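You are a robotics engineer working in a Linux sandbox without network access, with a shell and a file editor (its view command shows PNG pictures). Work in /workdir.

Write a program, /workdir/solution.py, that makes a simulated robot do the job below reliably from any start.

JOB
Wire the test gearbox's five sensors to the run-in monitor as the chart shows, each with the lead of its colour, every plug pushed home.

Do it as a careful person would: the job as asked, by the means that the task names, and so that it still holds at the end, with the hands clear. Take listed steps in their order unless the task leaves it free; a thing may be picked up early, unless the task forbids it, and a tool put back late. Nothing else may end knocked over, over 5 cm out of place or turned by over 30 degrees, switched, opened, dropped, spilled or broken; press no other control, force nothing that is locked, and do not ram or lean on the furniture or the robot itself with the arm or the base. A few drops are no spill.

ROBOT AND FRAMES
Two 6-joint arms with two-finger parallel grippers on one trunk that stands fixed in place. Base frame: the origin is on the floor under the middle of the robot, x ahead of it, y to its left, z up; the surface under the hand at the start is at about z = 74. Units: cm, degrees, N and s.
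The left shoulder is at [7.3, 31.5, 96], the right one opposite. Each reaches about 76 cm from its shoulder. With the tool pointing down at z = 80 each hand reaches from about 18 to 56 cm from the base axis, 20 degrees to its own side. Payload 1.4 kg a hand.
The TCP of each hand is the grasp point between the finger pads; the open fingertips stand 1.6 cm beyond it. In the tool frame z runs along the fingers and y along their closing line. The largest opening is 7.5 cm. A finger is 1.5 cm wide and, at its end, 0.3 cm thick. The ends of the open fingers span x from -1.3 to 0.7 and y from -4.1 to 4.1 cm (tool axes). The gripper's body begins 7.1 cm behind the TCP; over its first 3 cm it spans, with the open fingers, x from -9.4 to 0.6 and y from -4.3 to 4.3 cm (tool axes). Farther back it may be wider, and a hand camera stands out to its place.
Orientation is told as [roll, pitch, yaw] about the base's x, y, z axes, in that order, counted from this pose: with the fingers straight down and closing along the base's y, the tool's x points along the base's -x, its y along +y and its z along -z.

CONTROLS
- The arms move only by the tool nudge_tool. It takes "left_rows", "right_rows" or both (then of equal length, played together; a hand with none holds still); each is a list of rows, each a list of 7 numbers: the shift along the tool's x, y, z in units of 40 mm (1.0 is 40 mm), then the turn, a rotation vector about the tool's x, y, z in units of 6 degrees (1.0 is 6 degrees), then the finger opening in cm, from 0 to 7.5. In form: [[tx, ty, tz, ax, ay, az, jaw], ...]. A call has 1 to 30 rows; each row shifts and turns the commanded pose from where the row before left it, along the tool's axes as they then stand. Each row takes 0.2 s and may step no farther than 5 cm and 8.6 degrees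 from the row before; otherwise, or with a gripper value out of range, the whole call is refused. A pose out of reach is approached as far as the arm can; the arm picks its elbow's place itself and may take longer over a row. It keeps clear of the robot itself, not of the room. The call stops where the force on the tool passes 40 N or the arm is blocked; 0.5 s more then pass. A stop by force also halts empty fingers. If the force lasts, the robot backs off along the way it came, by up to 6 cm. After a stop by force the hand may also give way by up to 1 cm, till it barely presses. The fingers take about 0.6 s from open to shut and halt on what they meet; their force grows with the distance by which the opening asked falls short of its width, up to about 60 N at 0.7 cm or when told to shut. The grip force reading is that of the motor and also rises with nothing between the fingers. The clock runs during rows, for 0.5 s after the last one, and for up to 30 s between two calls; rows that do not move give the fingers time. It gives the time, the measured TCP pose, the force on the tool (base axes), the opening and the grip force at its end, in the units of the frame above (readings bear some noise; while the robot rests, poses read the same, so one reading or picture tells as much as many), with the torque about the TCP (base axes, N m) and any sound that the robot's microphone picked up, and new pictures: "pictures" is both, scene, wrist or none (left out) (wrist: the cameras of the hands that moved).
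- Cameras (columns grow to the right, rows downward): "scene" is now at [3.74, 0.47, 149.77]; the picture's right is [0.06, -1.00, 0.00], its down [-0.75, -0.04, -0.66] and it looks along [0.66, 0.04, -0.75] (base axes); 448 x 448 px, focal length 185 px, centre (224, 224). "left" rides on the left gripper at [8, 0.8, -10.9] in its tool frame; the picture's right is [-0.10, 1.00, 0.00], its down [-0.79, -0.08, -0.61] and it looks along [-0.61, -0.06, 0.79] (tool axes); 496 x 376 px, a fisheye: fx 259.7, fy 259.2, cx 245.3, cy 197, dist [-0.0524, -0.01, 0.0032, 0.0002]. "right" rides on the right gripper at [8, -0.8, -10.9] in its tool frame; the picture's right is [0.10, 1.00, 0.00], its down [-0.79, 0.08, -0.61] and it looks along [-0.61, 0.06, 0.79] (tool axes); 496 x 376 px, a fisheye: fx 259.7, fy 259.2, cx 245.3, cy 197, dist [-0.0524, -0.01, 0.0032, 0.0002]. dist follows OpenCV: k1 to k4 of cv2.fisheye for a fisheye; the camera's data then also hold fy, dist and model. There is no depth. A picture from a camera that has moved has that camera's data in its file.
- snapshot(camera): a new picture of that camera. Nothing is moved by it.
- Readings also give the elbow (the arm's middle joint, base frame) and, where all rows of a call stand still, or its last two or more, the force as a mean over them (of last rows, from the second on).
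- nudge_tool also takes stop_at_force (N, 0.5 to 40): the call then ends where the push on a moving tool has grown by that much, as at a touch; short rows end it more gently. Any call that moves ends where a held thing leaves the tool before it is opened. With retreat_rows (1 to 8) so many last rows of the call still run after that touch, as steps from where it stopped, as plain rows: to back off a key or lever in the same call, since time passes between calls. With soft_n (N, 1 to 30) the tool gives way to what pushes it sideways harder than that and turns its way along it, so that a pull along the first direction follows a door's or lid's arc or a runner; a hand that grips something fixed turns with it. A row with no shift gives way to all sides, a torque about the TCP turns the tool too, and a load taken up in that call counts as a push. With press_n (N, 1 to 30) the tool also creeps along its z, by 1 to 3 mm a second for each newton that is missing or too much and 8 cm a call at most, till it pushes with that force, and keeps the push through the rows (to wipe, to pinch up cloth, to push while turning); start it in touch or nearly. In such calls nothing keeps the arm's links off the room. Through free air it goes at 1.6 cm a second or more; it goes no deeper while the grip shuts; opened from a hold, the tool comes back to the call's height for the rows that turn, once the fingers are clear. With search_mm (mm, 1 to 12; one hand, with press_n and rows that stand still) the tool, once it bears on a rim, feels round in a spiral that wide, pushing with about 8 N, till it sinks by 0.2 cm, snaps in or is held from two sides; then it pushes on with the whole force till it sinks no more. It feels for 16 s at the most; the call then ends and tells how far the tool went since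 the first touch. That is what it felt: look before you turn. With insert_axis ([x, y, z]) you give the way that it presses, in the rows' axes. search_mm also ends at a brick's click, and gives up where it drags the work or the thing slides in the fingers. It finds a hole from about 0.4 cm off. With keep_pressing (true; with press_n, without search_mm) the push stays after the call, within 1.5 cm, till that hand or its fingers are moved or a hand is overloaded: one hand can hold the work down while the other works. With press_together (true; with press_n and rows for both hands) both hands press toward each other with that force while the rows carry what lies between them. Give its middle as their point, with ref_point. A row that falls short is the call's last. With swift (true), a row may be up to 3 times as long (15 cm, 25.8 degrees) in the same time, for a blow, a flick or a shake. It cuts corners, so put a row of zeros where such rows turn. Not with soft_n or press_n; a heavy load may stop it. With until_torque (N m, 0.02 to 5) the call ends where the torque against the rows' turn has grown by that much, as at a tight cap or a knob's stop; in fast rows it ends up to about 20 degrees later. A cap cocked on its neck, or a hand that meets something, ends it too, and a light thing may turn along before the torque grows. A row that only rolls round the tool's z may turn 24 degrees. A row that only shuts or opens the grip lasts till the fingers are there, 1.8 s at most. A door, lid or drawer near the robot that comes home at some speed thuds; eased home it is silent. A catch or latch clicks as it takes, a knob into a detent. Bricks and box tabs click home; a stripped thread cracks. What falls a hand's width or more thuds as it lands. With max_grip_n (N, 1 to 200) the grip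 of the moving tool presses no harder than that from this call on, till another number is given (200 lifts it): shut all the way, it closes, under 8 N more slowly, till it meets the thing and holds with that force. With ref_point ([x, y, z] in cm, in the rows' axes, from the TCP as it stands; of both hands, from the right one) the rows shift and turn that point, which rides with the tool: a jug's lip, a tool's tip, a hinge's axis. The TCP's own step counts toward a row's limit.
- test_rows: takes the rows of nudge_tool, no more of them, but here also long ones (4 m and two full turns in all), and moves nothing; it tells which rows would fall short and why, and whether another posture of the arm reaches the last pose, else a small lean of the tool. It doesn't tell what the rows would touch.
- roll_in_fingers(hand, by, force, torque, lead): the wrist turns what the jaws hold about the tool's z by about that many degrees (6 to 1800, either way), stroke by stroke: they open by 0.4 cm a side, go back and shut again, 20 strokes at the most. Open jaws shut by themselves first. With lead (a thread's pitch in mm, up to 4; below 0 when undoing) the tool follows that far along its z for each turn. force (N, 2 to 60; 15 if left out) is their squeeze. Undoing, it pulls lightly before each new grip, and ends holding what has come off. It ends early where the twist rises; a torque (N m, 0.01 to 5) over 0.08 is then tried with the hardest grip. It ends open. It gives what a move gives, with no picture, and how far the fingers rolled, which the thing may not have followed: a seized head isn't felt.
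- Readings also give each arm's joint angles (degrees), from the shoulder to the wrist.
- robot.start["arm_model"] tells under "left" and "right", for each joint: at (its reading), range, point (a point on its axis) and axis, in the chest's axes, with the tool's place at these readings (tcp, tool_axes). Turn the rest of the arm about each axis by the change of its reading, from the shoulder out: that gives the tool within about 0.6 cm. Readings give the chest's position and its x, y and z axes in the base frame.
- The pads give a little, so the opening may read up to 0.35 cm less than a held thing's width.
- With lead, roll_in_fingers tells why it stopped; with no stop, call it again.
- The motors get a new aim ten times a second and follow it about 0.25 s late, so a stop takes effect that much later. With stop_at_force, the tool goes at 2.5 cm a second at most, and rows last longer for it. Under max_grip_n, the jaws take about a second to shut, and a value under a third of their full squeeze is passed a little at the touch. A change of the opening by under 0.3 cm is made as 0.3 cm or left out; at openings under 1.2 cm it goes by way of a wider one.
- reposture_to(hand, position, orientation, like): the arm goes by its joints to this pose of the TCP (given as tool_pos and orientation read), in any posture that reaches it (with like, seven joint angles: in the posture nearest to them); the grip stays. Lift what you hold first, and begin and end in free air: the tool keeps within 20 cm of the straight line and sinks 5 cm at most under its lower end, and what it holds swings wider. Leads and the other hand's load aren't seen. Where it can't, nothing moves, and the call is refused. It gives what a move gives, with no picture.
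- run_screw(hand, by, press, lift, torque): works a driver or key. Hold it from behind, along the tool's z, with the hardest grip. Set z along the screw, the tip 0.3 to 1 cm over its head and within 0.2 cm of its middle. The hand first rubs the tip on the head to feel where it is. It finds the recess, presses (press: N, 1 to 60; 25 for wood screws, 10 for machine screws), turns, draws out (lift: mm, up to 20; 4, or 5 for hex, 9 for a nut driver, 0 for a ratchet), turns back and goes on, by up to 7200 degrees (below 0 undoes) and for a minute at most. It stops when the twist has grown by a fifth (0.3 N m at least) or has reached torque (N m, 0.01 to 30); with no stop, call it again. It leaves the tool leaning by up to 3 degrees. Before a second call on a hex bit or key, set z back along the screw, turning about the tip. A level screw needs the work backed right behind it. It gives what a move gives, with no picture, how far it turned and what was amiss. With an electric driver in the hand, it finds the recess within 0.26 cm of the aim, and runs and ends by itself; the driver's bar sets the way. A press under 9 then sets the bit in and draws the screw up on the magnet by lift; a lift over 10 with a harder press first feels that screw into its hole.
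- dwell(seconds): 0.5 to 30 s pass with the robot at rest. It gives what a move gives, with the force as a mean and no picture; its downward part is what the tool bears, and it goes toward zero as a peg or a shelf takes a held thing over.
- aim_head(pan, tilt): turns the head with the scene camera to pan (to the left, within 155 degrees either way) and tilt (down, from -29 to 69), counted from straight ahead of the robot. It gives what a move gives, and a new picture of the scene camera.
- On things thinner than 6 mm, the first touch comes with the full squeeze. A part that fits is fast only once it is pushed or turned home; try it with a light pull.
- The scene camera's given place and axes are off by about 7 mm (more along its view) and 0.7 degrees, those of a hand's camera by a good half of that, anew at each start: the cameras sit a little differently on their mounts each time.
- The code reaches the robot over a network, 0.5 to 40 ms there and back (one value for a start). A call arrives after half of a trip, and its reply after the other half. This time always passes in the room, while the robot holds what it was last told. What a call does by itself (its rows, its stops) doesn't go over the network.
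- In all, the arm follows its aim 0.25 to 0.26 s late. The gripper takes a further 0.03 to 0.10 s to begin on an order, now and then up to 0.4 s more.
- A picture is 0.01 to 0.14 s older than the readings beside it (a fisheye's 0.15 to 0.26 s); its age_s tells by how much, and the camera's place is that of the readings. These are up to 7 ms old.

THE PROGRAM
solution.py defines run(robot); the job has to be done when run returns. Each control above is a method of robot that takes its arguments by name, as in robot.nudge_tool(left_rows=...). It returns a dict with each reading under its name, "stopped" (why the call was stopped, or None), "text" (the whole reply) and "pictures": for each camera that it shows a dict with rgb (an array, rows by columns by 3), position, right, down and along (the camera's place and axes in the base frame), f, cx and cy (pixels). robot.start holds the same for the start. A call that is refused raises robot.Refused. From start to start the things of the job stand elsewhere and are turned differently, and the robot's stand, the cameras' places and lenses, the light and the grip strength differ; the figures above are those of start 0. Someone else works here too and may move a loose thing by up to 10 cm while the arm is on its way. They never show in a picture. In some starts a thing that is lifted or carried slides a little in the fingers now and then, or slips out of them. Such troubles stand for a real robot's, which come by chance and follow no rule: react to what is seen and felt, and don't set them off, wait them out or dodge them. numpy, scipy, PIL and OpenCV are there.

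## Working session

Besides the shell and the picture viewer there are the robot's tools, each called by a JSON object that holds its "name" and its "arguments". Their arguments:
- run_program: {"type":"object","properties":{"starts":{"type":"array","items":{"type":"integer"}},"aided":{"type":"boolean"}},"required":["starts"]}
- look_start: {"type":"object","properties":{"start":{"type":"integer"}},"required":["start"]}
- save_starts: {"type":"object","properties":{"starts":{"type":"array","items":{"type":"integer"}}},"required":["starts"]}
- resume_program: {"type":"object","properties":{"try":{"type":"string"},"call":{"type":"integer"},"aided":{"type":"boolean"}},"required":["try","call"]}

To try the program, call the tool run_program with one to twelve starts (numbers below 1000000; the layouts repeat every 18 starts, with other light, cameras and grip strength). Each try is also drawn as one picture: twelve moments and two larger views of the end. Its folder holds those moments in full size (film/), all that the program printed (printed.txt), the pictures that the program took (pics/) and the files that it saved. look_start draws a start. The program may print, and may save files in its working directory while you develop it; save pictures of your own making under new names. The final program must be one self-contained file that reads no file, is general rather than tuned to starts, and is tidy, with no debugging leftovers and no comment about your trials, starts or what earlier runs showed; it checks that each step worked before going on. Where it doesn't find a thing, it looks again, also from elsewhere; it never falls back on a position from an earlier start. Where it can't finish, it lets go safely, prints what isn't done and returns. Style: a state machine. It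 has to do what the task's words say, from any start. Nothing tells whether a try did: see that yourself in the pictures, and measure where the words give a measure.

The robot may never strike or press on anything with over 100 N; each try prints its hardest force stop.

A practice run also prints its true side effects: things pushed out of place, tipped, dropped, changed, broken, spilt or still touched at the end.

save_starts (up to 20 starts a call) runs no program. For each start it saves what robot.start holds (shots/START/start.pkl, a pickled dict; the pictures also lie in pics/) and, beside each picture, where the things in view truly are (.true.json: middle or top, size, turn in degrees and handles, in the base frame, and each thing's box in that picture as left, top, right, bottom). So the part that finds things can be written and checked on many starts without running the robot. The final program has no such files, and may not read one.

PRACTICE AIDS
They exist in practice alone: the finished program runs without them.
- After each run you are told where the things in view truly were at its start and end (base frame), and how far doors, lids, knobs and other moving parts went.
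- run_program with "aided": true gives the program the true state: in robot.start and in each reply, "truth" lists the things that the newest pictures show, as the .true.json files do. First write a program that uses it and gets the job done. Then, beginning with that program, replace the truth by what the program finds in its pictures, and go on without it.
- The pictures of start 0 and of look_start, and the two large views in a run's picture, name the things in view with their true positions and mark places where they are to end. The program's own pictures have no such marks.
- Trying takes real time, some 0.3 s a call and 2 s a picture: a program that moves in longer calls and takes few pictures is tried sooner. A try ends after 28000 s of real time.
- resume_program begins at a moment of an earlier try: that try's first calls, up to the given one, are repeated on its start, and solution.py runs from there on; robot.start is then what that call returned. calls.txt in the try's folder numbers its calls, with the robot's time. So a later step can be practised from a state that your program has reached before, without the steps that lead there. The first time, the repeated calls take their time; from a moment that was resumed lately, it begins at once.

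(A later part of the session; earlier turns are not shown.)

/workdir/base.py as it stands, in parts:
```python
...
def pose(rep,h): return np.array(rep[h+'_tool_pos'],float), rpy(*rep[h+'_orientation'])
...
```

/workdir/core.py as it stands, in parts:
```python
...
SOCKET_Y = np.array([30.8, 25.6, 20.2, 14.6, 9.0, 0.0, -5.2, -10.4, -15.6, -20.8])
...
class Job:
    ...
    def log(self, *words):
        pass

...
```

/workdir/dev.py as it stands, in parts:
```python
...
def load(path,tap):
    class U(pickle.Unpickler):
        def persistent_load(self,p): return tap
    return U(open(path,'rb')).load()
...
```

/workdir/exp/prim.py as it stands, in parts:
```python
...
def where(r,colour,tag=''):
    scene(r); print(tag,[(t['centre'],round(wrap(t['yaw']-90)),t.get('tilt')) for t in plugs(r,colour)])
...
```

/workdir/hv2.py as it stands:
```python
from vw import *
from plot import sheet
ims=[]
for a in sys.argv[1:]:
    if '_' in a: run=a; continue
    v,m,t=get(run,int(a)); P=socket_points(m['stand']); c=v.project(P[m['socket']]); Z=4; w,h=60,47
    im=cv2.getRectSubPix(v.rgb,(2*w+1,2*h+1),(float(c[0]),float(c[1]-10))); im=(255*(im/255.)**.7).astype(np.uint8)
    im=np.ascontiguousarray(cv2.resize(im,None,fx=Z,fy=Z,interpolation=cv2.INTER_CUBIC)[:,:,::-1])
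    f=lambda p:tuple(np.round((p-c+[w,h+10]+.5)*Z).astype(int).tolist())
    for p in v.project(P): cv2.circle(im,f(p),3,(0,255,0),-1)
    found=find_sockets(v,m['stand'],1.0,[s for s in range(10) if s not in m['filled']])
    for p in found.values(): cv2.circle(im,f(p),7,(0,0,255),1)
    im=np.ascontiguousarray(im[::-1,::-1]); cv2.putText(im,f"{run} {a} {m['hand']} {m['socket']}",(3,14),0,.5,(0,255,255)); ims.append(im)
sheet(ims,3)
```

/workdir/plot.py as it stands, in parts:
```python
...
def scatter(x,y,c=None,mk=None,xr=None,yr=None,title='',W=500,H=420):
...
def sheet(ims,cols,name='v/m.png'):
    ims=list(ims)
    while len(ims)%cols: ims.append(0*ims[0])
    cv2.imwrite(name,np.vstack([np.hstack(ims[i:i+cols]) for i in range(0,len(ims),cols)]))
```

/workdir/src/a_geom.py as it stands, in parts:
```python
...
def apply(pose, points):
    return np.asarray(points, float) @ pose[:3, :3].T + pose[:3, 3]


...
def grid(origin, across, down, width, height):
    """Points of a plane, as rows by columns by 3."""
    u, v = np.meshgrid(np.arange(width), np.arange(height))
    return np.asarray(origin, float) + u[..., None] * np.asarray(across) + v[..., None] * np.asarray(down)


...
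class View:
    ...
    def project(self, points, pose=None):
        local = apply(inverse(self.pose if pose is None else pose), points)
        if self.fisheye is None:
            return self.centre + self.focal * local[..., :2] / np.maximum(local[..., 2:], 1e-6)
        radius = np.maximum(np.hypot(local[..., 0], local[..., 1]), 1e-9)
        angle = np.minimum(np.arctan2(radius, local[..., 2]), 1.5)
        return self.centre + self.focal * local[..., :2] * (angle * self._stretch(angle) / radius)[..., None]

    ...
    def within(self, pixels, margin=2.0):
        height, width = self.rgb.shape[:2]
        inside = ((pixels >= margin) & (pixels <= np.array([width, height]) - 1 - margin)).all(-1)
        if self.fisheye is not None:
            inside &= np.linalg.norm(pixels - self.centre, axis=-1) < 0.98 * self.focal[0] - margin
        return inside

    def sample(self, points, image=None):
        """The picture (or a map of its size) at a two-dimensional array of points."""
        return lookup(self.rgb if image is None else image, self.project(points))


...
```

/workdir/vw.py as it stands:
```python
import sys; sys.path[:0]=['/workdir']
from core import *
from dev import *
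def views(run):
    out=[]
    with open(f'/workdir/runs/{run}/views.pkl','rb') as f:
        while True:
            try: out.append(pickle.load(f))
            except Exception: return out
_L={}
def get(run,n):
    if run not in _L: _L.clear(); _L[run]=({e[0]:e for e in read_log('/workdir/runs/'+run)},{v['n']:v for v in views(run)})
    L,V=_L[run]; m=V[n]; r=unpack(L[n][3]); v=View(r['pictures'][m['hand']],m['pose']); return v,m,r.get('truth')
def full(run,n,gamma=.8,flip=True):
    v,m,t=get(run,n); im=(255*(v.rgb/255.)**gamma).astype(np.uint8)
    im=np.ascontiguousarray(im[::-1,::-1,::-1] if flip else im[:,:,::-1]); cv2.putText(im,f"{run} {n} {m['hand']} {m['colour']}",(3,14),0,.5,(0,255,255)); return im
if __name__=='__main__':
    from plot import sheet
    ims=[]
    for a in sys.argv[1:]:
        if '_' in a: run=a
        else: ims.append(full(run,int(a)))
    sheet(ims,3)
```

```bash
cd /workdir && python hv2.py 031_start4 530 534 538 543 548 553 031_start6 685 690; sed -n '/^52[0-9] /,/^56[0-9] /p' runs/031_start4/dev.txt | cut -c1-220 | head -50; python an8.py 031_start0 031_start6 031_start4 031_start10 | cut -c1-200
```

```text
520 gripping [ 0.    0.07 -0.01] [-0.6 -0.2 -0.1]
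521 gripped 1.37 True True
521 spot <51.3,-36.3,74.75,-55> 4 0.15
523 hung  T [41.0, -0.4, 145.7]/38/162 [42.6, -4.1, 83.5]/-91/28
524 over spot
525 laid  T [42.3, -18.7, 116.9]/15/113 [47.6, -34.1, 74.7]/89/90
527 rehearsed -2.40 [-0.29 -1.13]
530 held [4] 1.37 0.85 [ 0.04  0.02 -0.18] -2.78 -1.97 [-1.31 -1.3 ]  T [43.1, 11.0, 77.7]/0/93 [43.5, -35.1, 75.2]/78/99
531 rehearsed -2.33 [-0.11 -1.38]
534 held [] 1.37 0.83 [ 0.02 -0.01  0.01] 0.52 -2.19 [ 0.11 -1.31]  T [42.8, 12.2, 77.8]/1/91 [43.5, -35.0, 75.3]/77/101
535 rehearsed -2.25 [-0.03 -1.96]
538 held [] 1.37 0.81 [0.06 0.   0.  ] 0.88 -2.19 [ 0.03 -1.65]  T [42.8, 11.9, 77.5]/1/92 [43.5, -35.0, 75.3]/77/101
539 rehearsed -1.24 [0.14 0.11]
540 at mouth -0.04 [0.   0.51] [-3.7 -3.6  0.5]
541 entered 0.24 [ 0.21 -0.34] [-11.4  -5.6   3.2]
543 held [4] 1.37 0.85 [-0.01  0.01 -0.05] -2.29 0.25 [-0.59 -0.58]  T [45.0, 11.8, 78.7]/3/90 [43.5, -35.0, 75.3]/78/101
545 rehearsed -2.17 [-0.23 -1.18]
548 held [4] 1.37 0.85 [-0.01  0.02 -0.04] -2.09 -1.88 [-0.59 -0.98]  T [42.8, 11.8, 78.0]/0/92 [43.2, -34.7, 75.1]/74/97
549 rehearsed -1.13 [0.18 0.22]
550 at mouth -0.03 [-0.15  0.48] [-3.3 -4.5  0.3]
551 entered 0.23 [ 0.08 -0.13] [-11.8  -4.7   2.8]
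553 held [] 1.37 0.87 [-0.01  0.   -0.  ] -0.14 0.23 [ 0.09 -0.12]  T [45.0, 11.9, 78.9]/2/88 [43.3, -34.6, 75.2]/75/99
554 pushed 13.00 -2.42 [ 0.29 -0.2 ] [-21.8  -8.3   4.4] 
555 pushed 17.00 -2.26 [ 0.27 -0.2 ] [-26.1  -8.2   4.8] 
557 rehearsed -2.40 [-0.43 -1.23]
560 held [] 1.37 0.87 [-0.01 -0.    0.02] 0.66 -2.07 [ 0.12 -0.95]  T [42.8, 11.8, 78.0]/0/91 [43.2, -34.5, 75.0]/75/96
start0 116 l 0 13/13  lag 11.7/23 end 11.7/23 F [-15.4  -0.5   4.2] dep -0.24 snap 
start0 117 l 0 7/7  lag 0.6/2 end 0.6/2 F [-7.5 -0.4 10. ] dep -0.59  
start0 143 l 7 15/15  lag 9.6/19 end 9.6/19 F [-9.2 -7.   0.8] dep 0.14 snap 
start0 144 l 7 7/7  lag 1.6/4 end 1.6/4 F [ 0.8 -4.9 -0.5] dep -0.08  
start0 195 l 4 15/15  lag 10.9/23 end 10.9/23 F [-16.   -2.4   5.3] dep -0.91  
start0 196 l 4 15/15 the arm was blocked;  lag 13.8/29 end 13.8/29 F [-0.6  0.3  2.3] dep -0.76  13.8/29 13.8/29 13.8/29 13.8/29
start0 207 l 4 16/16 the arm was blocked;  lag 10.0/21 end 10.0/21 F [-2.1  0.9  3.2] dep -0.05 snap 10.0/21 10.0/21 10.0/21 10.0/21
start0 345 l 9 13/21 the arm was blocked;  lag 35.9/59 end 35.7/61 F [ 0.4 -1.   3.9] dep -1.89  22.9/37 27.2/44 31.5/52 35.9/59
start0 553 r 2 16/16  lag 8.5/17 end 8.5/17 F [-18.2  -7.8   2.9] dep -0.64  
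start0 554 r 2 16/16  lag 10.4/21 end 10.4/21 F [-18.6  -8.1   0. ] dep 0.46 snap 
start0 555 r 2 7/7  lag 1.3/2 end 1.3/2 F [-2.7 -5.6  0.9] dep 0.06  
start0 588 l 8 15/15 the arm was blocked;  lag 11.0/19 end 11.0/19 F [-0.7  0.4  2.2] dep -0.45  11.0/19 11.0/19 11.0/19 11.0/19
start0 639 l 1 9/13 he force on the tool  lag 11.4/22 end 12.4/24 F [-1.2 -0.1  2.5] dep -1.89  11.1/23 11.1/23 11.6/22 11.4/22
start0 650 l 1 10/14 the force on the tool lag 11.7/23 end 12.7/25 F [-1.4 -2.4  3.6] dep -1.86  11.4/24 11.4/24 11.9/23 11.7/23
start0 662 l 1 14/14  lag 12.5/25 end 12.5/25 F [-23.    1.3  11.6] dep -1.65  
start0 663 l 1 8/13 he force on the tool  lag 15.3/30 end 16.2/33 F [-2.5  0.2  3.3] dep -1.98  15.3/31 14.9/31 14.9/31 15.3/30
start0 674 l 1 9/14 he force on the tool  lag 12.5/23 end 13.3/26 F [-0.2  1.7  1.1] dep -2.41  11.6/23 13.4/27 13.4/27 12.5/23
start0 685 l 1 8/14 he force on the tool  lag 11.8/25 end 13.2/26 F [1.2 1.2 0.1] dep -2.37  9.2/19 9.9/20 11.8/25 11.8/25
start0 712 l 6 15/15 the arm was blocked;  lag 10.1/20 end 10.1/20 F [-1.7  0.2  1.2] dep -0.15 snap 10.1/20 10.1/20 10.1/20 10.1/20
start0 761 l 5 12/15 the force on the tool lag 10.5/21 end 10.5/21 F [-2.4  2.3  1.9] dep -0.63  8.7/18 8.3/17 9.4/19 10.5/21
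start0 775 r 5 16/16  lag 7.9/16 end 7.9/16 F [-13.7  -4.6   0.2] dep 0.21 snap 
start0 776 r 5 7/7  lag 0.4/2 end 0.4/2 F [-2.3 -1.4 -0.3] dep -0.04  
start0 803 l 3 15/15  lag 11.7/25 end 11.7/25 F [-20.9  -1.6   8.4] dep -1.48  
start0 804 l 3 15/15 the arm was blocked;  lag 14.7/31 end 14.7/31 F [-3.  -0.8  2.3] dep -1.22  14.7/31 14.7/31 14.7/31 14.7/31
start0 815 l 3 16/16 the arm was blocked;  lag 10.5/22 end 10.5/22 F [-1.9 -0.2  3.6] dep -0.07 snap 10.5/22 10.5/22 10.5/22 10.5/22
start0 852 l 1 14/14 the arm was blocked;  lag 12.0/24 end 12.0/24 F [-1.5 -1.2  3.3] dep -0.15 snap 12.0/24 12.0/24 12.0/24 12.0/24
start0 889 r 9 14/14  lag 10.5/20 end 10.5/20 F [-14.5  -1.4   1.1] dep -0.09  
start0 890 r 9 12/12  the arm was blocked; lag 13.9/27 end 13.9/27 F [-2.3  1.1  3.3] dep -0.17 snap 13.9/27 13.9/27 13.9/27 13.9/27
start6 105 l 0 13/13 the arm was blocked;  lag 12.1/23 end 12.1/23 F [-1.  -0.7  2.5] dep -0.26 snap 12.1/23 12.1/23 12.1/23 12.1/23
start6 134 l 7 15/15  lag 9.3/18 end 9.3/18 F [-10.6  -6.2   0.3] dep 0.27 snap 
start6 135 l 7 6/6  lag 1.6/2 end 1.6/2 F [ 1.3 -3.7 -0.3] dep -0.01  
start6 184 l 4 15/15  lag 10.2/22 end 10.2/22 F [-14.   -2.4   3.8] dep -0.75  
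start6 185 l 4 15/15 the arm was blocked;  lag 13.2/28 end 13.2/28 F [-0.6  0.1  2.3] dep -0.85  13.2/28 13.2/28 13.2/28 13.2/28
start6 196 l 4 16/16 the arm was blocked;  lag 9.9/21 end 9.9/21 F [-1.2  0.   2.8] dep -0.04 snap 9.9/21 9.9/21 9.9/21 9.9/21
start6 244 l 9 11/20 the arm was blocked;  lag 36.4/59 end 36.0/57 F [-1.5  3.6  0.1] dep -1.39  23.2/38 27.5/45 32.0/52 36.4/59
start6 257 r 9 14/14  lag 10.4/19 end 10.4/19 F [-11.    0.1  -1.9] dep 0.35 snap 
start6 258 r 9 7/7  lag 0.5/1 end 0.5/1 F [ 6.2 -0.2 -4. ] dep 0.04  
start6 309 l 1 13/13  lag 11.6/23 end 11.6/23 F [-15.7  -0.3   6.6] dep -0.53  
start6 310 l 1 13/13 the arm was blocked;  lag 14.8/29 end 14.8/29 F [ 0.5 -1.2  1.9] dep -0.13 snap 14.8/29 14.8/29 14.8/29 14.8/29
start6 340 l 6 15/15  lag 9.9/20 end 9.9/20 F [-11.9  -4.7   3.2] dep -0.53  
start6 341 l 6 15/15 the arm was blocked;  lag 12.7/25 end 12.7/25 F [-0.7 -1.9  1.9] dep -0.33 snap 12.7/25 12.7/25 12.7/25 12.7/25
start6 391 l 5 15/15  lag 10.0/21 end 10.0/21 F [-13.5  -4.1   0.6] dep -0.65  
start6 392 l 5 15/15 the arm was blocked;  lag 12.4/25 end 12.4/25 F [ 0.  -0.2  1.3] dep -0.07 snap 12.4/25 12.4/25 12.4/25 12.4/25
start6 482 r 3 16/16  lag 8.1/17 end 8.1/17 F [-17.9  -7.1   2.8] dep -0.81  
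start6 483 r 3 15/15  lag 9.7/20 end 9.7/20 F [-19.4  -6.6   0.5] dep 0.26 snap 
start6 484 r 3 7/7  lag 0.9/2 end 0.9/2 F [-3.5 -6.1  0.9] dep -0.24  
start6 546 l 5 15/15  lag 9.0/19 end 9.0/19 F [-11.1  -3.7   0.1] dep -0.09 snap 
start6 547 l 5 7/7  lag 1.4/2 end 1.4/2 F [-4.6 -0.3  7.4] dep -0.20  
start6 595 l 3 15/15 the arm was blocked;  lag 11.0/22 end 11.0/22 F [-1.7  0.   2.5] dep 0.05 snap 11.0/22 11.0/22 11.0/22 11.0/22
start6 647 r 2 16/16  lag 8.0/16 end 8.0/16 F [-15.5  -6.4   0.6] dep 0.18 snap 
start6 648 r 2 7/7  lag 1.4/2 end 1.4/2 F [-3.4 -5.8  2.2] dep -0.20  
start6 721 r 8 15/15  lag 12.3/23 end 12.3/23 F [-22.   -1.4   6.5] dep -1.92  
start6 722 r 8 13/13  lag 15.4/30 end 15.4/30 F [-24.8  -2.3   5.5] dep -1.80  
start6 723 r 8 13/13  the arm was blocked; lag 18.2/36 end 18.2/36 F [-1.9 -0.5  1.8] dep -2.17  18.2/36 18.2/36 18.2/36 18.2/36
start6 734 r 8 15/15  lag 10.7/21 end 10.7/21 F [-19.8  -2.3   7.2] dep -0.75  
start6 735 r 8 14/14  lag 13.7/27 end 13.7/27 F [-20.6  -2.2   4.7] dep -0.62  
start6 736 r 8 13/13  the arm was blocked; lag 16.3/32 end 16.3/32 F [-1.3  0.8  2.4] dep -0.88  16.3/32 16.3/32 16.3/32 16.3/32
start6 749 r 8 15/15  lag 11.0/21 end 11.0/21 F [-22.3  -2.7   9.8] dep -1.06  
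start6 750 r 8 13/13  lag 14.0/28 end 14.0/28 F [-22.6  -2.6   6.3] dep -0.93  
start6 751 r 8 13/13  lag 16.2/32 end 16.2/32 F [-25.7  -2.6   7.1] dep -0.79  
start6 752 r 8 11/13  the arm was blocked; lag 18.8/37 end 18.8/37 F [ 2.6 -0.3 -3.1] dep -1.15  19.9/40 20.2/42 18.8/37 18.8/37
start6 765 r 8 16/16  lag 10.3/20 end 10.3/20 F [-16.   -2.2   4.6] dep -0.28  
start6 766 r 8 14/14  the arm was blocked; lag 13.3/26 end 13.3/26 F [-2.4  0.   3.9] dep 0.08 snap 13.3/26 13.3/26 13.3/26 13.3/26
start4 101 l 0 12/12 the arm was blocked;  lag 12.6/23 end 12.6/23 F [-2.2 -0.2  2.6] dep -0.34 snap 12.6/23 12.6/23 12.6/23 12.6/23
start4 129 l 7 16/16 the arm was blocked;  lag 10.7/22 end 10.7/22 F [0.2 0.  0.6] dep -0.90  10.7/22 10.7/22 10.7/22 10.7/22
start4 142 r 7 16/16  lag 8.8/17 end 8.8/17 F [-14.3  -3.8  -0.6] dep 0.15 snap 
start4 143 r 7 7/7  lag 1.0/1 end 1.0/1 F [-4.3 -3.4  2.3] dep -0.10  
start4 191 r 2 16/21  the arm was blocked; lag 33.3/58 end 32.8/59 F [ 0.4 -0.7 -2.8] dep -0.60  19.8/35 24.2/42 28.7/50 33.3/58
start4 204 l 2 14/14 the arm was blocked;  lag 11.4/22 end 11.4/22 F [-2.1 -0.4  3.4] dep 0.10 snap 11.4/22 11.4/22 11.4/22 11.4/22
start4 235 l 8 15/15  lag 10.3/20 end 10.3/20 F [-12.6  -5.9   2.4] dep -1.12  
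start4 236 l 8 16/16 the arm was blocked;  lag 12.8/25 end 12.8/25 F [-0.5 -0.4  0.5] dep -0.83  12.8/25 12.8/25 12.8/25 12.8/25
start4 249 r 8 16/16  lag 9.4/18 end 9.4/18 F [-14.2  -2.9   0.2] dep 0.22 snap 
start4 250 r 8 7/7  lag 0.9/2 end 0.9/2 F [-3.6 -2.4  1.9] dep -0.05  
start4 299 l 5 15/15  lag 9.8/21 end 9.8/21 F [-11.3  -3.6   1.3] dep -0.15 snap 
start4 300 l 5 7/7  lag 1.1/3 end 1.1/3 F [ 0.9 -2.3  0.6] dep -0.41  
start4 326 l 3 15/15 the arm was blocked;  lag 11.1/23 end 11.1/23 F [-3.3 -0.7  3.5] dep -0.19 snap 11.1/23 11.1/23 11.1/23 11.1/23
start4 375 l 6 15/15  lag 9.5/20 end 9.5/20 F [-11.3  -3.9   1.1] dep -0.17 snap 
start4 376 l 6 7/7  lag 1.4/2 end 1.4/2 F [-4.1 -0.4  8.1] dep -0.32  
start4 415 l 1 13/13  lag 12.4/24 end 12.4/24 F [-22.9   0.   10.6] dep -1.24  
start4 416 l 1 6/12 he force on the tool  lag 15.9/31 end 15.9/31 F [-0.8  0.   3.5] dep -1.42  13.3/27 15.1/29 15.9/31 15.9/31
start4 428 l 1 14/14 the arm was blocked;  lag 11.8/22 end 11.8/22 F [-1.7  0.2  3.3] dep -0.05  11.8/22 11.8/22 11.8/22 11.8/22
start4 439 l 1 14/14 the arm was blocked;  lag 11.7/23 end 11.7/23 F [-2.7 -1.1  3.2] dep -0.02 snap 11.7/23 11.7/23 11.7/23 11.7/23
start4 554 r 4 16/16  lag 9.9/21 end 9.9/21 F [-21.8  -8.3   4.4] dep -2.42  
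start4 555 r 4 15/15  lag 12.3/26 end 12.3/26 F [-26.1  -8.2   4.8] dep -2.26  
start4 556 r 4 10/10  lag 1.9/3 end 1.9/3 F [ 2.9  4.2 -0.6] dep -5.07  
start4 610 r 4 15/15  lag 9.6/20 end 9.6/20 F [-21.5  -9.    4.7] dep -2.26  
start4 611 r 4 15/15  lag 12.1/26 end 12.1/26 F [-25.3  -9.    4.3] dep -2.11  
start4 612 r 4 10/10  lag 1.8/3 end 1.8/3 F [ 3.   4.1 -0.3] dep -5.08  
start4 791 r 4 15/15  lag 6.5/13 end 6.5/13 F [-15.5  -5.5   0.5] dep 0.98  
start4 792 r 4 10/10  lag 1.8/3 end 1.8/3 F [ 3.4  4.9 -1. ] dep -5.08  
start4 810 r 4 15/15  lag 9.8/21 end 9.8/21 F [-21.9  -8.1   4.4] dep -2.40  
start4 811 r 4 15/15  lag 12.3/26 end 12.3/26 F [-25.9  -7.9   3.3] dep -2.30  
start4 812 r 4 10/10  lag 1.8/3 end 1.8/3 F [ 3.   3.7 -0.9] dep -5.01  
start10 106 l 0 13/13 the arm was blocked;  lag 13.1/25 end 13.1/25 F [ 0.4 -0.2 -0.4] dep -0.22 snap 13.1/25 13.1/25 13.1/25 13.1/25
start10 166 l 0 13/13 the arm was blocked;  lag 13.1/24 end 13.1/24 F [-1.3 -1.3  2.2] dep -0.79  13.1/24 13.1/24 13.1/24 13.1/24
start10 179 l 0 14/14 the arm was blocked;  lag 12.4/23 end 12.4/23 F [ 0.7 -0.2 -0.4] dep 0.03 snap 12.4/23 12.4/23 12.4/23 12.4/23
start10 218 l 7 15/15  lag 10.3/22 end 10.3/22 F [-14.8  -3.3   3.8] dep -1.24  
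start10 219 l 7 15/15 the arm was blocked;  lag 13.0/27 end 13.0/27 F [-0.7  1.4  0.8] dep -1.28  13.0/27 13.0/27 13.0/27 13.0/27
start10 232 r 7 16/16  lag 8.7/17 end 8.7/17 F [-13.6  -3.7  -0.8] dep 0.26 snap 
start10 233 r 7 7/7  lag 0.7/3 end 0.7/3 F [-2.6 -3.   2.7] dep 0.01  
start10 294 r 1 17/21  the arm was blocked; lag 37.5/64 end 37.1/67 F [-5.1 -7.7  0.4] dep -1.45  28.3/49 32.8/57 37.4/65 37.5/64
start10 337 l 6 15/15  lag 10.6/22 end 10.6/22 F [-14.9  -4.2   2.4] dep -1.23  
start10 338 l 6 15/15 the arm was blocked;  lag 12.8/27 end 12.8/27 F [-0.9  0.4  1. ] dep -0.44 snap 12.8/27 12.8/27 12.8/27 12.8/27
start10 441 r 2 16/16  lag 8.6/16 end 8.6/16 F [-16.7  -7.2   0.7] dep 0.31 snap 
start10 442 r 2 7/7  lag 1.4/2 end 1.4/2 F [-3.9 -6.7  0.7] dep -0.14  
start10 468 r 8 14/14  lag 9.7/18 end 9.7/18 F [-14.6  -3.9   1.6] dep -0.28  
start10 469 r 8 15/15  the arm was blocked; lag 12.7/24 end 12.7/24 F [-1.5  0.7  2.7] dep -0.09 snap 12.7/24 12.7/24 12.7/24 12.7/24
start10 538 l 4 15/15  lag 10.3/21 end 10.3/21 F [-10.9  -2.1   0.3] dep 0.11 snap 
start10 539 l 4 7/7  lag 0.9/2 end 0.9/2 F [ 0.8 -2.5  0.8] dep -0.15  
start10 606 l 9 16/16 the arm was blocked;  lag 11.1/19 end 11.1/19 F [-2.3  3.4  0.2] dep -0.34 snap 11.1/19 11.1/19 11.1/19 11.1/19
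start10 678 l 1 14/14  lag 11.9/23 end 11.9/23 F [-15.9  -0.7   2.5] dep -0.52  
start10 679 l 1 13/13 the arm was blocked;  lag 15.3/30 end 15.3/30 F [-1.  -0.9  2.1] dep -0.41  15.3/30 15.3/30 15.3/30 15.3/30
start10 690 l 1 14/14 the arm was blocked;  lag 11.8/22 end 11.8/22 F [-1.6 -0.6  3.1] dep -0.06 snap 11.8/22 11.8/22 11.8/22 11.8/22
```

View /workdir/v/m.png

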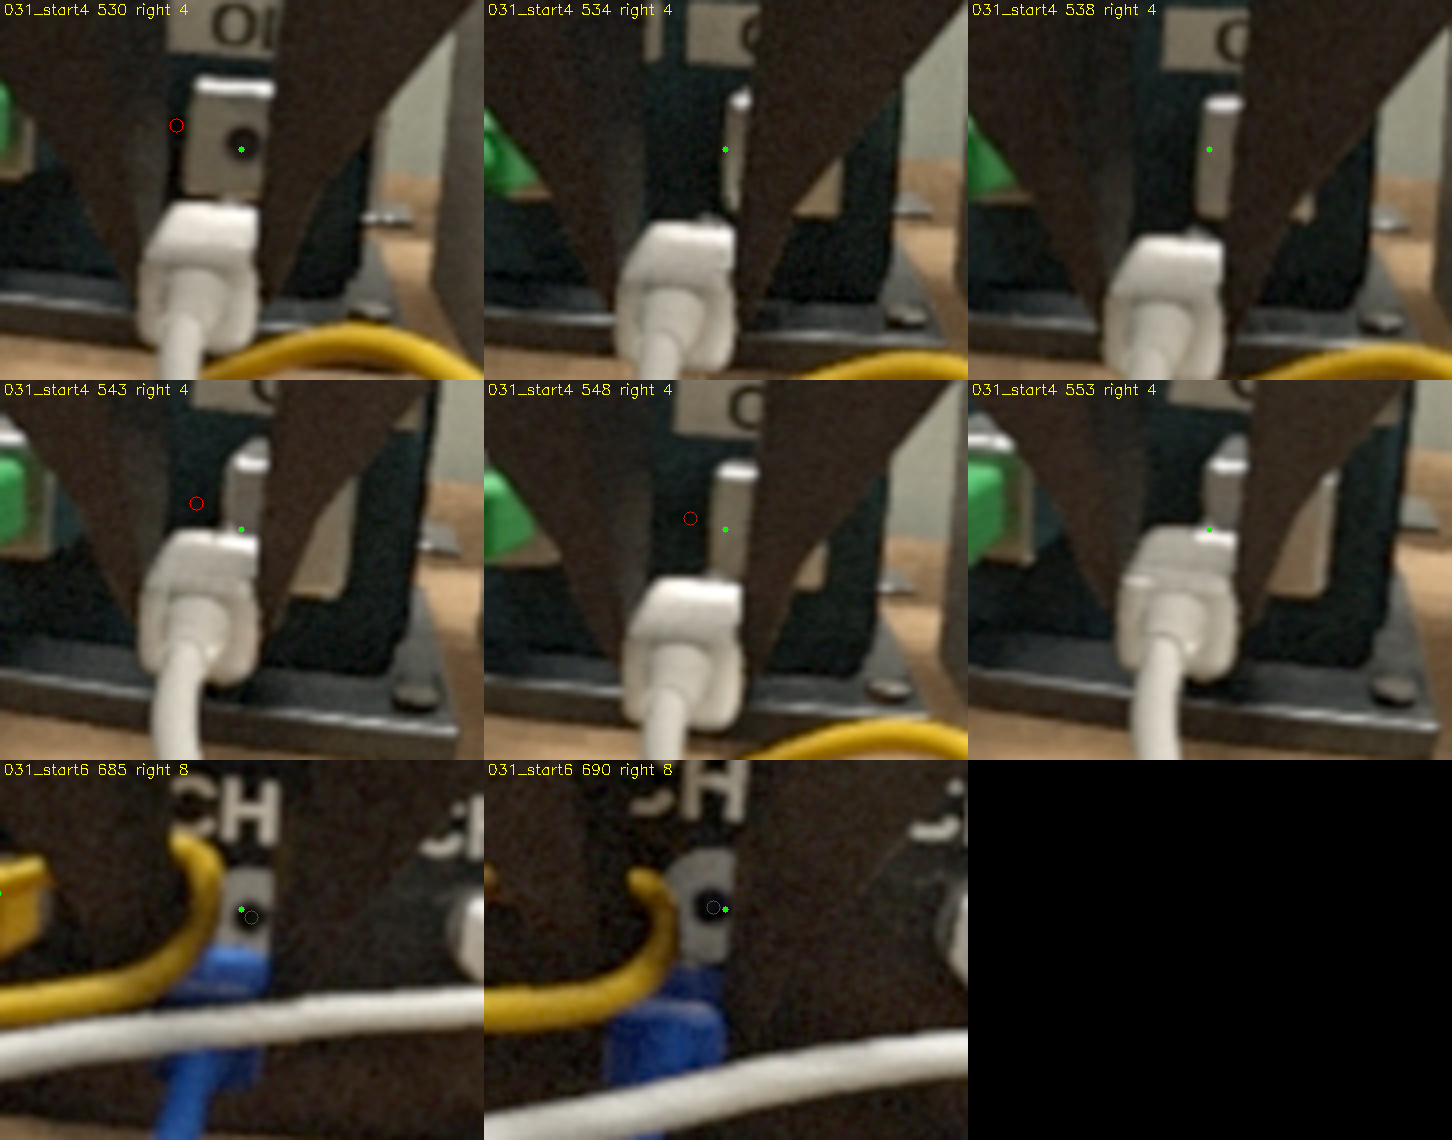

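```bash
cd /workdir && cat exp/e18.py; cat an9.py; cat build.sh; cat plot.py; cat solution.py; head -c 1500 runs/031_start0/dev.txt; nproc; free -g
```

```text
from core import *
import core
from drive import *
def run(robot):
    def setup(job):
        arm=job.arm; b=job.bench
        for a in job.arms: a.team=job.arms; a.sounds=''
        job.tilt=45.; job.pushes=dict.fromkeys(range(10),0); job.snapped=set(); job.inspected=set()
        def P(*w): job.log(*w)
        for socket in (7,3,9,5):
            job.socket=socket; job.misses=0
            for target in ((0,0),(.35,0),(-.35,0),(0,.35),(0,-.35),(0,0)):
                core.PECKS=[(target[0],target[1]+.4)]*9
                job.aim(); nxt=job.enter()
                P('TRY',socket,target,nxt,plugs(job.robot,'yellow')[0]['centre'],plugs(job.robot,'yellow')[-1]['centre'])
                for f in (6,12,18,24):
                    if job.depth()<MOUTH-0.7: break
                    job.press(np.linspace(job.depth(),MOUTH-2,10),np.interp(np.arange(10),[0,2,4,7],[-2,-f,-f,0]),[0,3,0,-3,0,3,0,0,0,0])
                    P('out',f,job.depth()-MOUTH,arm.force)
        job.state=None
    drive(robot,ck='024_start0/ck/0135_enter.pkl',setup=setup)
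import sys; sys.path[:0]=['/workdir','/workdir/exp']
from core import *
import core,re,glob
from dev import *
run,n=sys.argv[1],int(sys.argv[2])
ck=[c for c in sorted(glob.glob(f'runs/{run}/ck/*.pkl')) if int(os.path.basename(c)[:4])<n][-1]
r=Replay(f'runs/{run}',int(os.path.basename(ck)[:4])); job=load(ck,r)
F=Arm.follow; S=Arm.send
def follow(self,path,jaw=None,loads=None):
    if r.n+1==n:
        print('now',self.angles(),'lim',self.chain.low,self.chain.high)
        for i,p in enumerate(path): print(p,loads and loads[i])
    F(self,path,jaw,loads)
Arm.follow=follow
while r.n<n: job.step()
#!/bin/bash
cd /workdir; cat src/[a-z]_*.py > core.py
import cv2,numpy as np
PAL=[(180,119,31),(14,127,255),(44,160,44),(40,39,214),(189,103,148),(75,86,140),(194,119,227),(127,127,127),(34,189,188),(207,190,23)]
def scatter(x,y,c=None,mk=None,xr=None,yr=None,title='',W=500,H=420):
    x,y=np.asarray(x,float),np.asarray(y,float); im=np.full((H,W,3),255,np.uint8)
    xr=xr or (x.min(),x.max()); yr=yr or (y.min(),y.max())
    P=lambda a,b:(int(35+(a-xr[0])/(xr[1]-xr[0]+1e-9)*(W-45)),int(H-20-(b-yr[0])/(yr[1]-yr[0]+1e-9)*(H-40)))
    def ticks(r):
        s=10**np.floor(np.log10((r[1]-r[0]+1e-9)/4)); s*=[k for k in (1,2,5,10) if (r[1]-r[0])/(s*k)<=12][0]
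        return np.arange(np.ceil(r[0]/s),np.floor(r[1]/s)+1)*s
    for t in ticks(xr): cv2.line(im,P(t,yr[0]),P(t,yr[1]),(225,225,225)); cv2.putText(im,f'{t:g}',(P(t,0)[0]-8,H-5),0,.35,(0,0,0))
    for t in ticks(yr): cv2.line(im,P(xr[0],t),P(xr[1],t),(225,225,225)); cv2.putText(im,f'{t:.3g}',(1,P(0,t)[1]+3),0,.35,(0,0,0))
    for i in range(len(x)):
        col=PAL[int(c[i])%10] if c is not None else PAL[0]
        cv2.circle(im,P(x[i],y[i]),2,col,-1 if mk is None or mk[i]>0 else 1,cv2.LINE_AA)
    cv2.putText(im,title,(40,14),0,.5,(0,0,0)); return im
def sheet(ims,cols,name='v/m.png'):
    ims=list(ims)
    while len(ims)%cols: ims.append(0*ims[0])
    cv2.imwrite(name,np.vstack([np.hstack(ims[i:i+cols]) for i in range(0,len(ims),cols)]))
import sys
sys.path[:0]=['/workdir','/workdir/exp']
from drive import drive
def run(robot): drive(robot,limit=900)
4 chart {yellow:[0,7] red:[1,6] blue:[2,8] green:[3,5] white:[4,9]} 0.43 [[47.88 -4.12  1.44],[48.16 -3.78  1.06]]
22 calibrated left 5 22.00 [48.53 -3.33 -0.63]
25 survey -9.00 36.00 {red:[<50.0,46.4,74.75,175>,<50.4,51.2,74.75,174>] green:[<37.8,39.5,74.75,160>,<36.2,35.0,74.75,160>] white:[<39.1,59.7,74.75,177>]}
28 survey -9.00 54.00 {red:[<50.3,51.4,74.75,175>] green:[<37.5,39.8,74.75,160>,<35.8,35.4,74.75,161>] white:[<38.6,55.2,74.75,176>]}
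47 calibrated right 5 22.00 [47.99 -3.59 -1.36]
50 survey -9.00 -24.00 {yellow:[<38.7,-28.7,74.75,-172>,<39.4,-33.4,74.75,-171>] blue:[<36.5,-42.5,74.75,162>,<35.0,-47.0,74.75,162>]}
53 survey -9.00 -42.00 {yellow:[<39.0,-34.1,74.75,-173>,<38.3,-29.4,74.75,-173>] blue:[<36.1,-43.1,74.75,161>,<34.7,-47.6,74.75,161>]}
54 lead yellow [[-99.24,yellow],[1.07,red],[0.81,blue],[0.73,green],[0.26,white]]
57 survey -8.26 -30.71 {yellow:[<38.5,-29.3,74.75,-173>,<39.3,-34.0,74.75,-172>]}
60 hover <38.9,-29.1,74.75,-173> 0.71 0.00 False 45.00 right
60 above <38.6,-29.2,74.75,-171> -1.22 0.87
63 low <38.6,-29.0,74.55,-172> 0.74 0.81  T [37.6, -28.8, 74.7]/-171/90 [38.4, -33.5, 74.7]/-171/90
66 gripping [-0.36 -0.1  -0.05] [-3.9  0.1  7.7]
67 gripped 1.40 False False
67 spot <37.6,-19.4,74.75,-84> None 0.78
69 hung  T [33.5, -32.8, 134.7]/-184/36 [45.7, -34.2, 83.0]/-40/11
70 over spot
71 laid  T [30.1, -3.9, 108.1]/-130/78 [37.3, -16.6, 74.7]/59/90
74 set down  T [36.5, 16.4, 74.8]/-230/80 [37.3, -16.3, 74.7]/65/90
77 survey -10.00 -16.00 {yello2
               total        used        free      shared  buff/cache   available
Mem:               3           0           3           0           0           3
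Swap:              0           0           0
```

```bash
cd /workdir && cat > hs1.py <<'E'
from vw import *
from plot import *
import pickle
cell=.07
def feats(grey):
    reach = int(0.9 / cell) + 1
    y, x = np.mgrid[-reach:reach + 1, -reach:reach + 1] * cell
    radius, angle = np.hypot(x, y), np.arctan2(y, x)
    masks = [radius < 0.24]
    masks += [(radius > 0.5) & (radius < 0.75) & (np.cos(angle - k * np.pi / 4) > 0.9) for k in range(8)]
    m=np.array([cv2.filter2D(grey, -1, (mask / mask.sum()).astype(np.float32)) for mask in masks])
    return m[0],np.sort(m[1:],0)
R=[];crops=[]
for run in ['031_start0','031_start4','031_start6','031_start10','024_start1','024_start2','024_start3']:
    for m in views(run):
        if m.get('caller') not in('look_at_held','look_at_socket','calibrate'): continue
        v,m,t=get(run,m['n']); ref=np.percentile(v.rgb.mean(2),85)
        for s in range(10):
            if s in m['filled'] : continue
            P=apply(m['stand'],grid([0,SOCKET_Y[s]+3.0,7.0],[0,-cell,0],[0,0,-cell],86,58))
            ray=P[29,43]-v.pose[:3,3]
            if not v.within(v.project(P[29,43]),12) or ray[0]<.6*np.linalg.norm(ray): continue
            g=v.sample(P).mean(2); core_,ring=feats(g)
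            sc=np.log((ring[2]+4)/(core_+4))
            for r,c in zip(*np.nonzero((sc==ndimage.maximum_filter(sc,9))&(sc>.3))):
                dy,dz=3-c*cell,2-r*cell
                if abs(dy)<2 and abs(dz)<1:
                    R.append((run,m['n'],m['caller'],s,s==m['socket'],dy,dz,ref,core_[r,c],*ring[:,r,c]))
                    im=v.sample(P); im=np.ascontiguousarray((255*(im/255)**.7).astype(np.uint8)[:,:,::-1]); cv2.circle(im,(int(c),int(r)),1,(0,0,255),-1); crops.append(im)
pickle.dump((R,crops),open('hs1.pkl','wb')); print(len(R))
E
python hs1.py && cat > hs2.py <<'E'
import pickle,numpy as np,cv2
from plot import *
R,crops=pickle.load(open('hs1.pkl','rb'))
A=np.array([r[4:] for r in R],float); cal=np.array([r[2]=='calibrate' for r in R])
own,dy,dz,ref,core=A[:,:5].T; ring=A[:,5:]
d=np.hypot(dy,dz); lab=np.where(d<.45,2,np.where(d<.8,1,3)); k=~cal
ims=[scatter(ring[k,j]/ref[k],np.log((ring[k,j]+4)/(core[k]+4)),lab[k],title=f'ring{j}/ref vs score',xr=(0,1.2),yr=(-1,2.5)) for j in (0,1,2,3)]
ims.append(scatter(dy[k],dz[k],own[k])); ims.append(scatter(ref[k],ring[k,4],lab[k]))
sheet(ims,3)
E
python hs2.py
```

```text
2549
```

View /workdir/v/m.png

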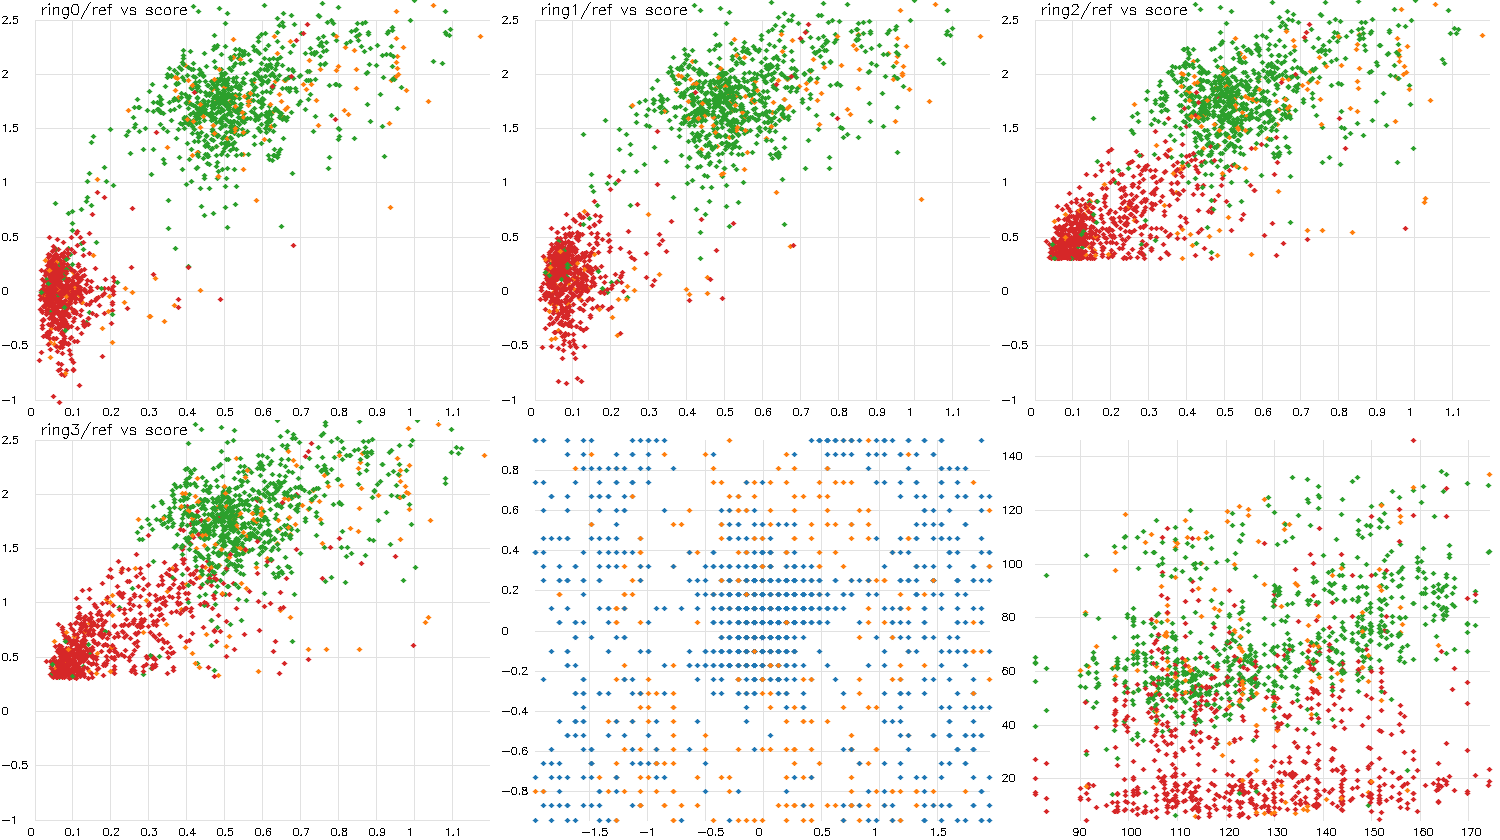

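```bash
cd /workdir && cat > hs3.py <<'E'
import pickle,numpy as np,cv2
from plot import *
R,crops=pickle.load(open('hs1.pkl','rb'))
A=np.array([r[4:] for r in R],float); cal=np.array([r[2]=='calibrate' for r in R])
own,dy,dz,ref,core=A[:,:5].T; ring=A[:,5:]
sc=np.log((ring[:,:2].mean(1)/ref+.15)/(core/ref+.15)); d=np.hypot(dy,dz)
print(np.histogram(sc[cal&(d<1)],np.arange(0,2,.1))[0]); print(np.histogram(sc[~cal&(d<.45)],np.arange(0,2,.1))[0]); print(np.histogram(sc[~cal&(d>.8)],np.arange(0,2,.1))[0])
ims=[]
for i in np.argsort(sc):
    if .33<sc[i]<.75 and not cal[i]:
        im=cv2.resize(crops[i],None,fx=2,fy=2); cv2.putText(im,f'{sc[i]:.2f} {R[i][0][9:]}/{R[i][1]}',(2,10),0,.35,(0,255,255)); ims.append(im)
print(len(ims)); sheet(ims[:64],8)
E
python hs3.py
```

```text
[ 62  18   2   2   1   5   7  24  35  84 106  67  42  29  13   7   6   0
   0]
[ 11   5   4   4   7   9  11  16  41  97 164 176  77  68  42  37  18   7
   4]
[319 119  20   7   2   2   0   0   1   0   0   1   2   1   1   2   0   0
   0]
50
```

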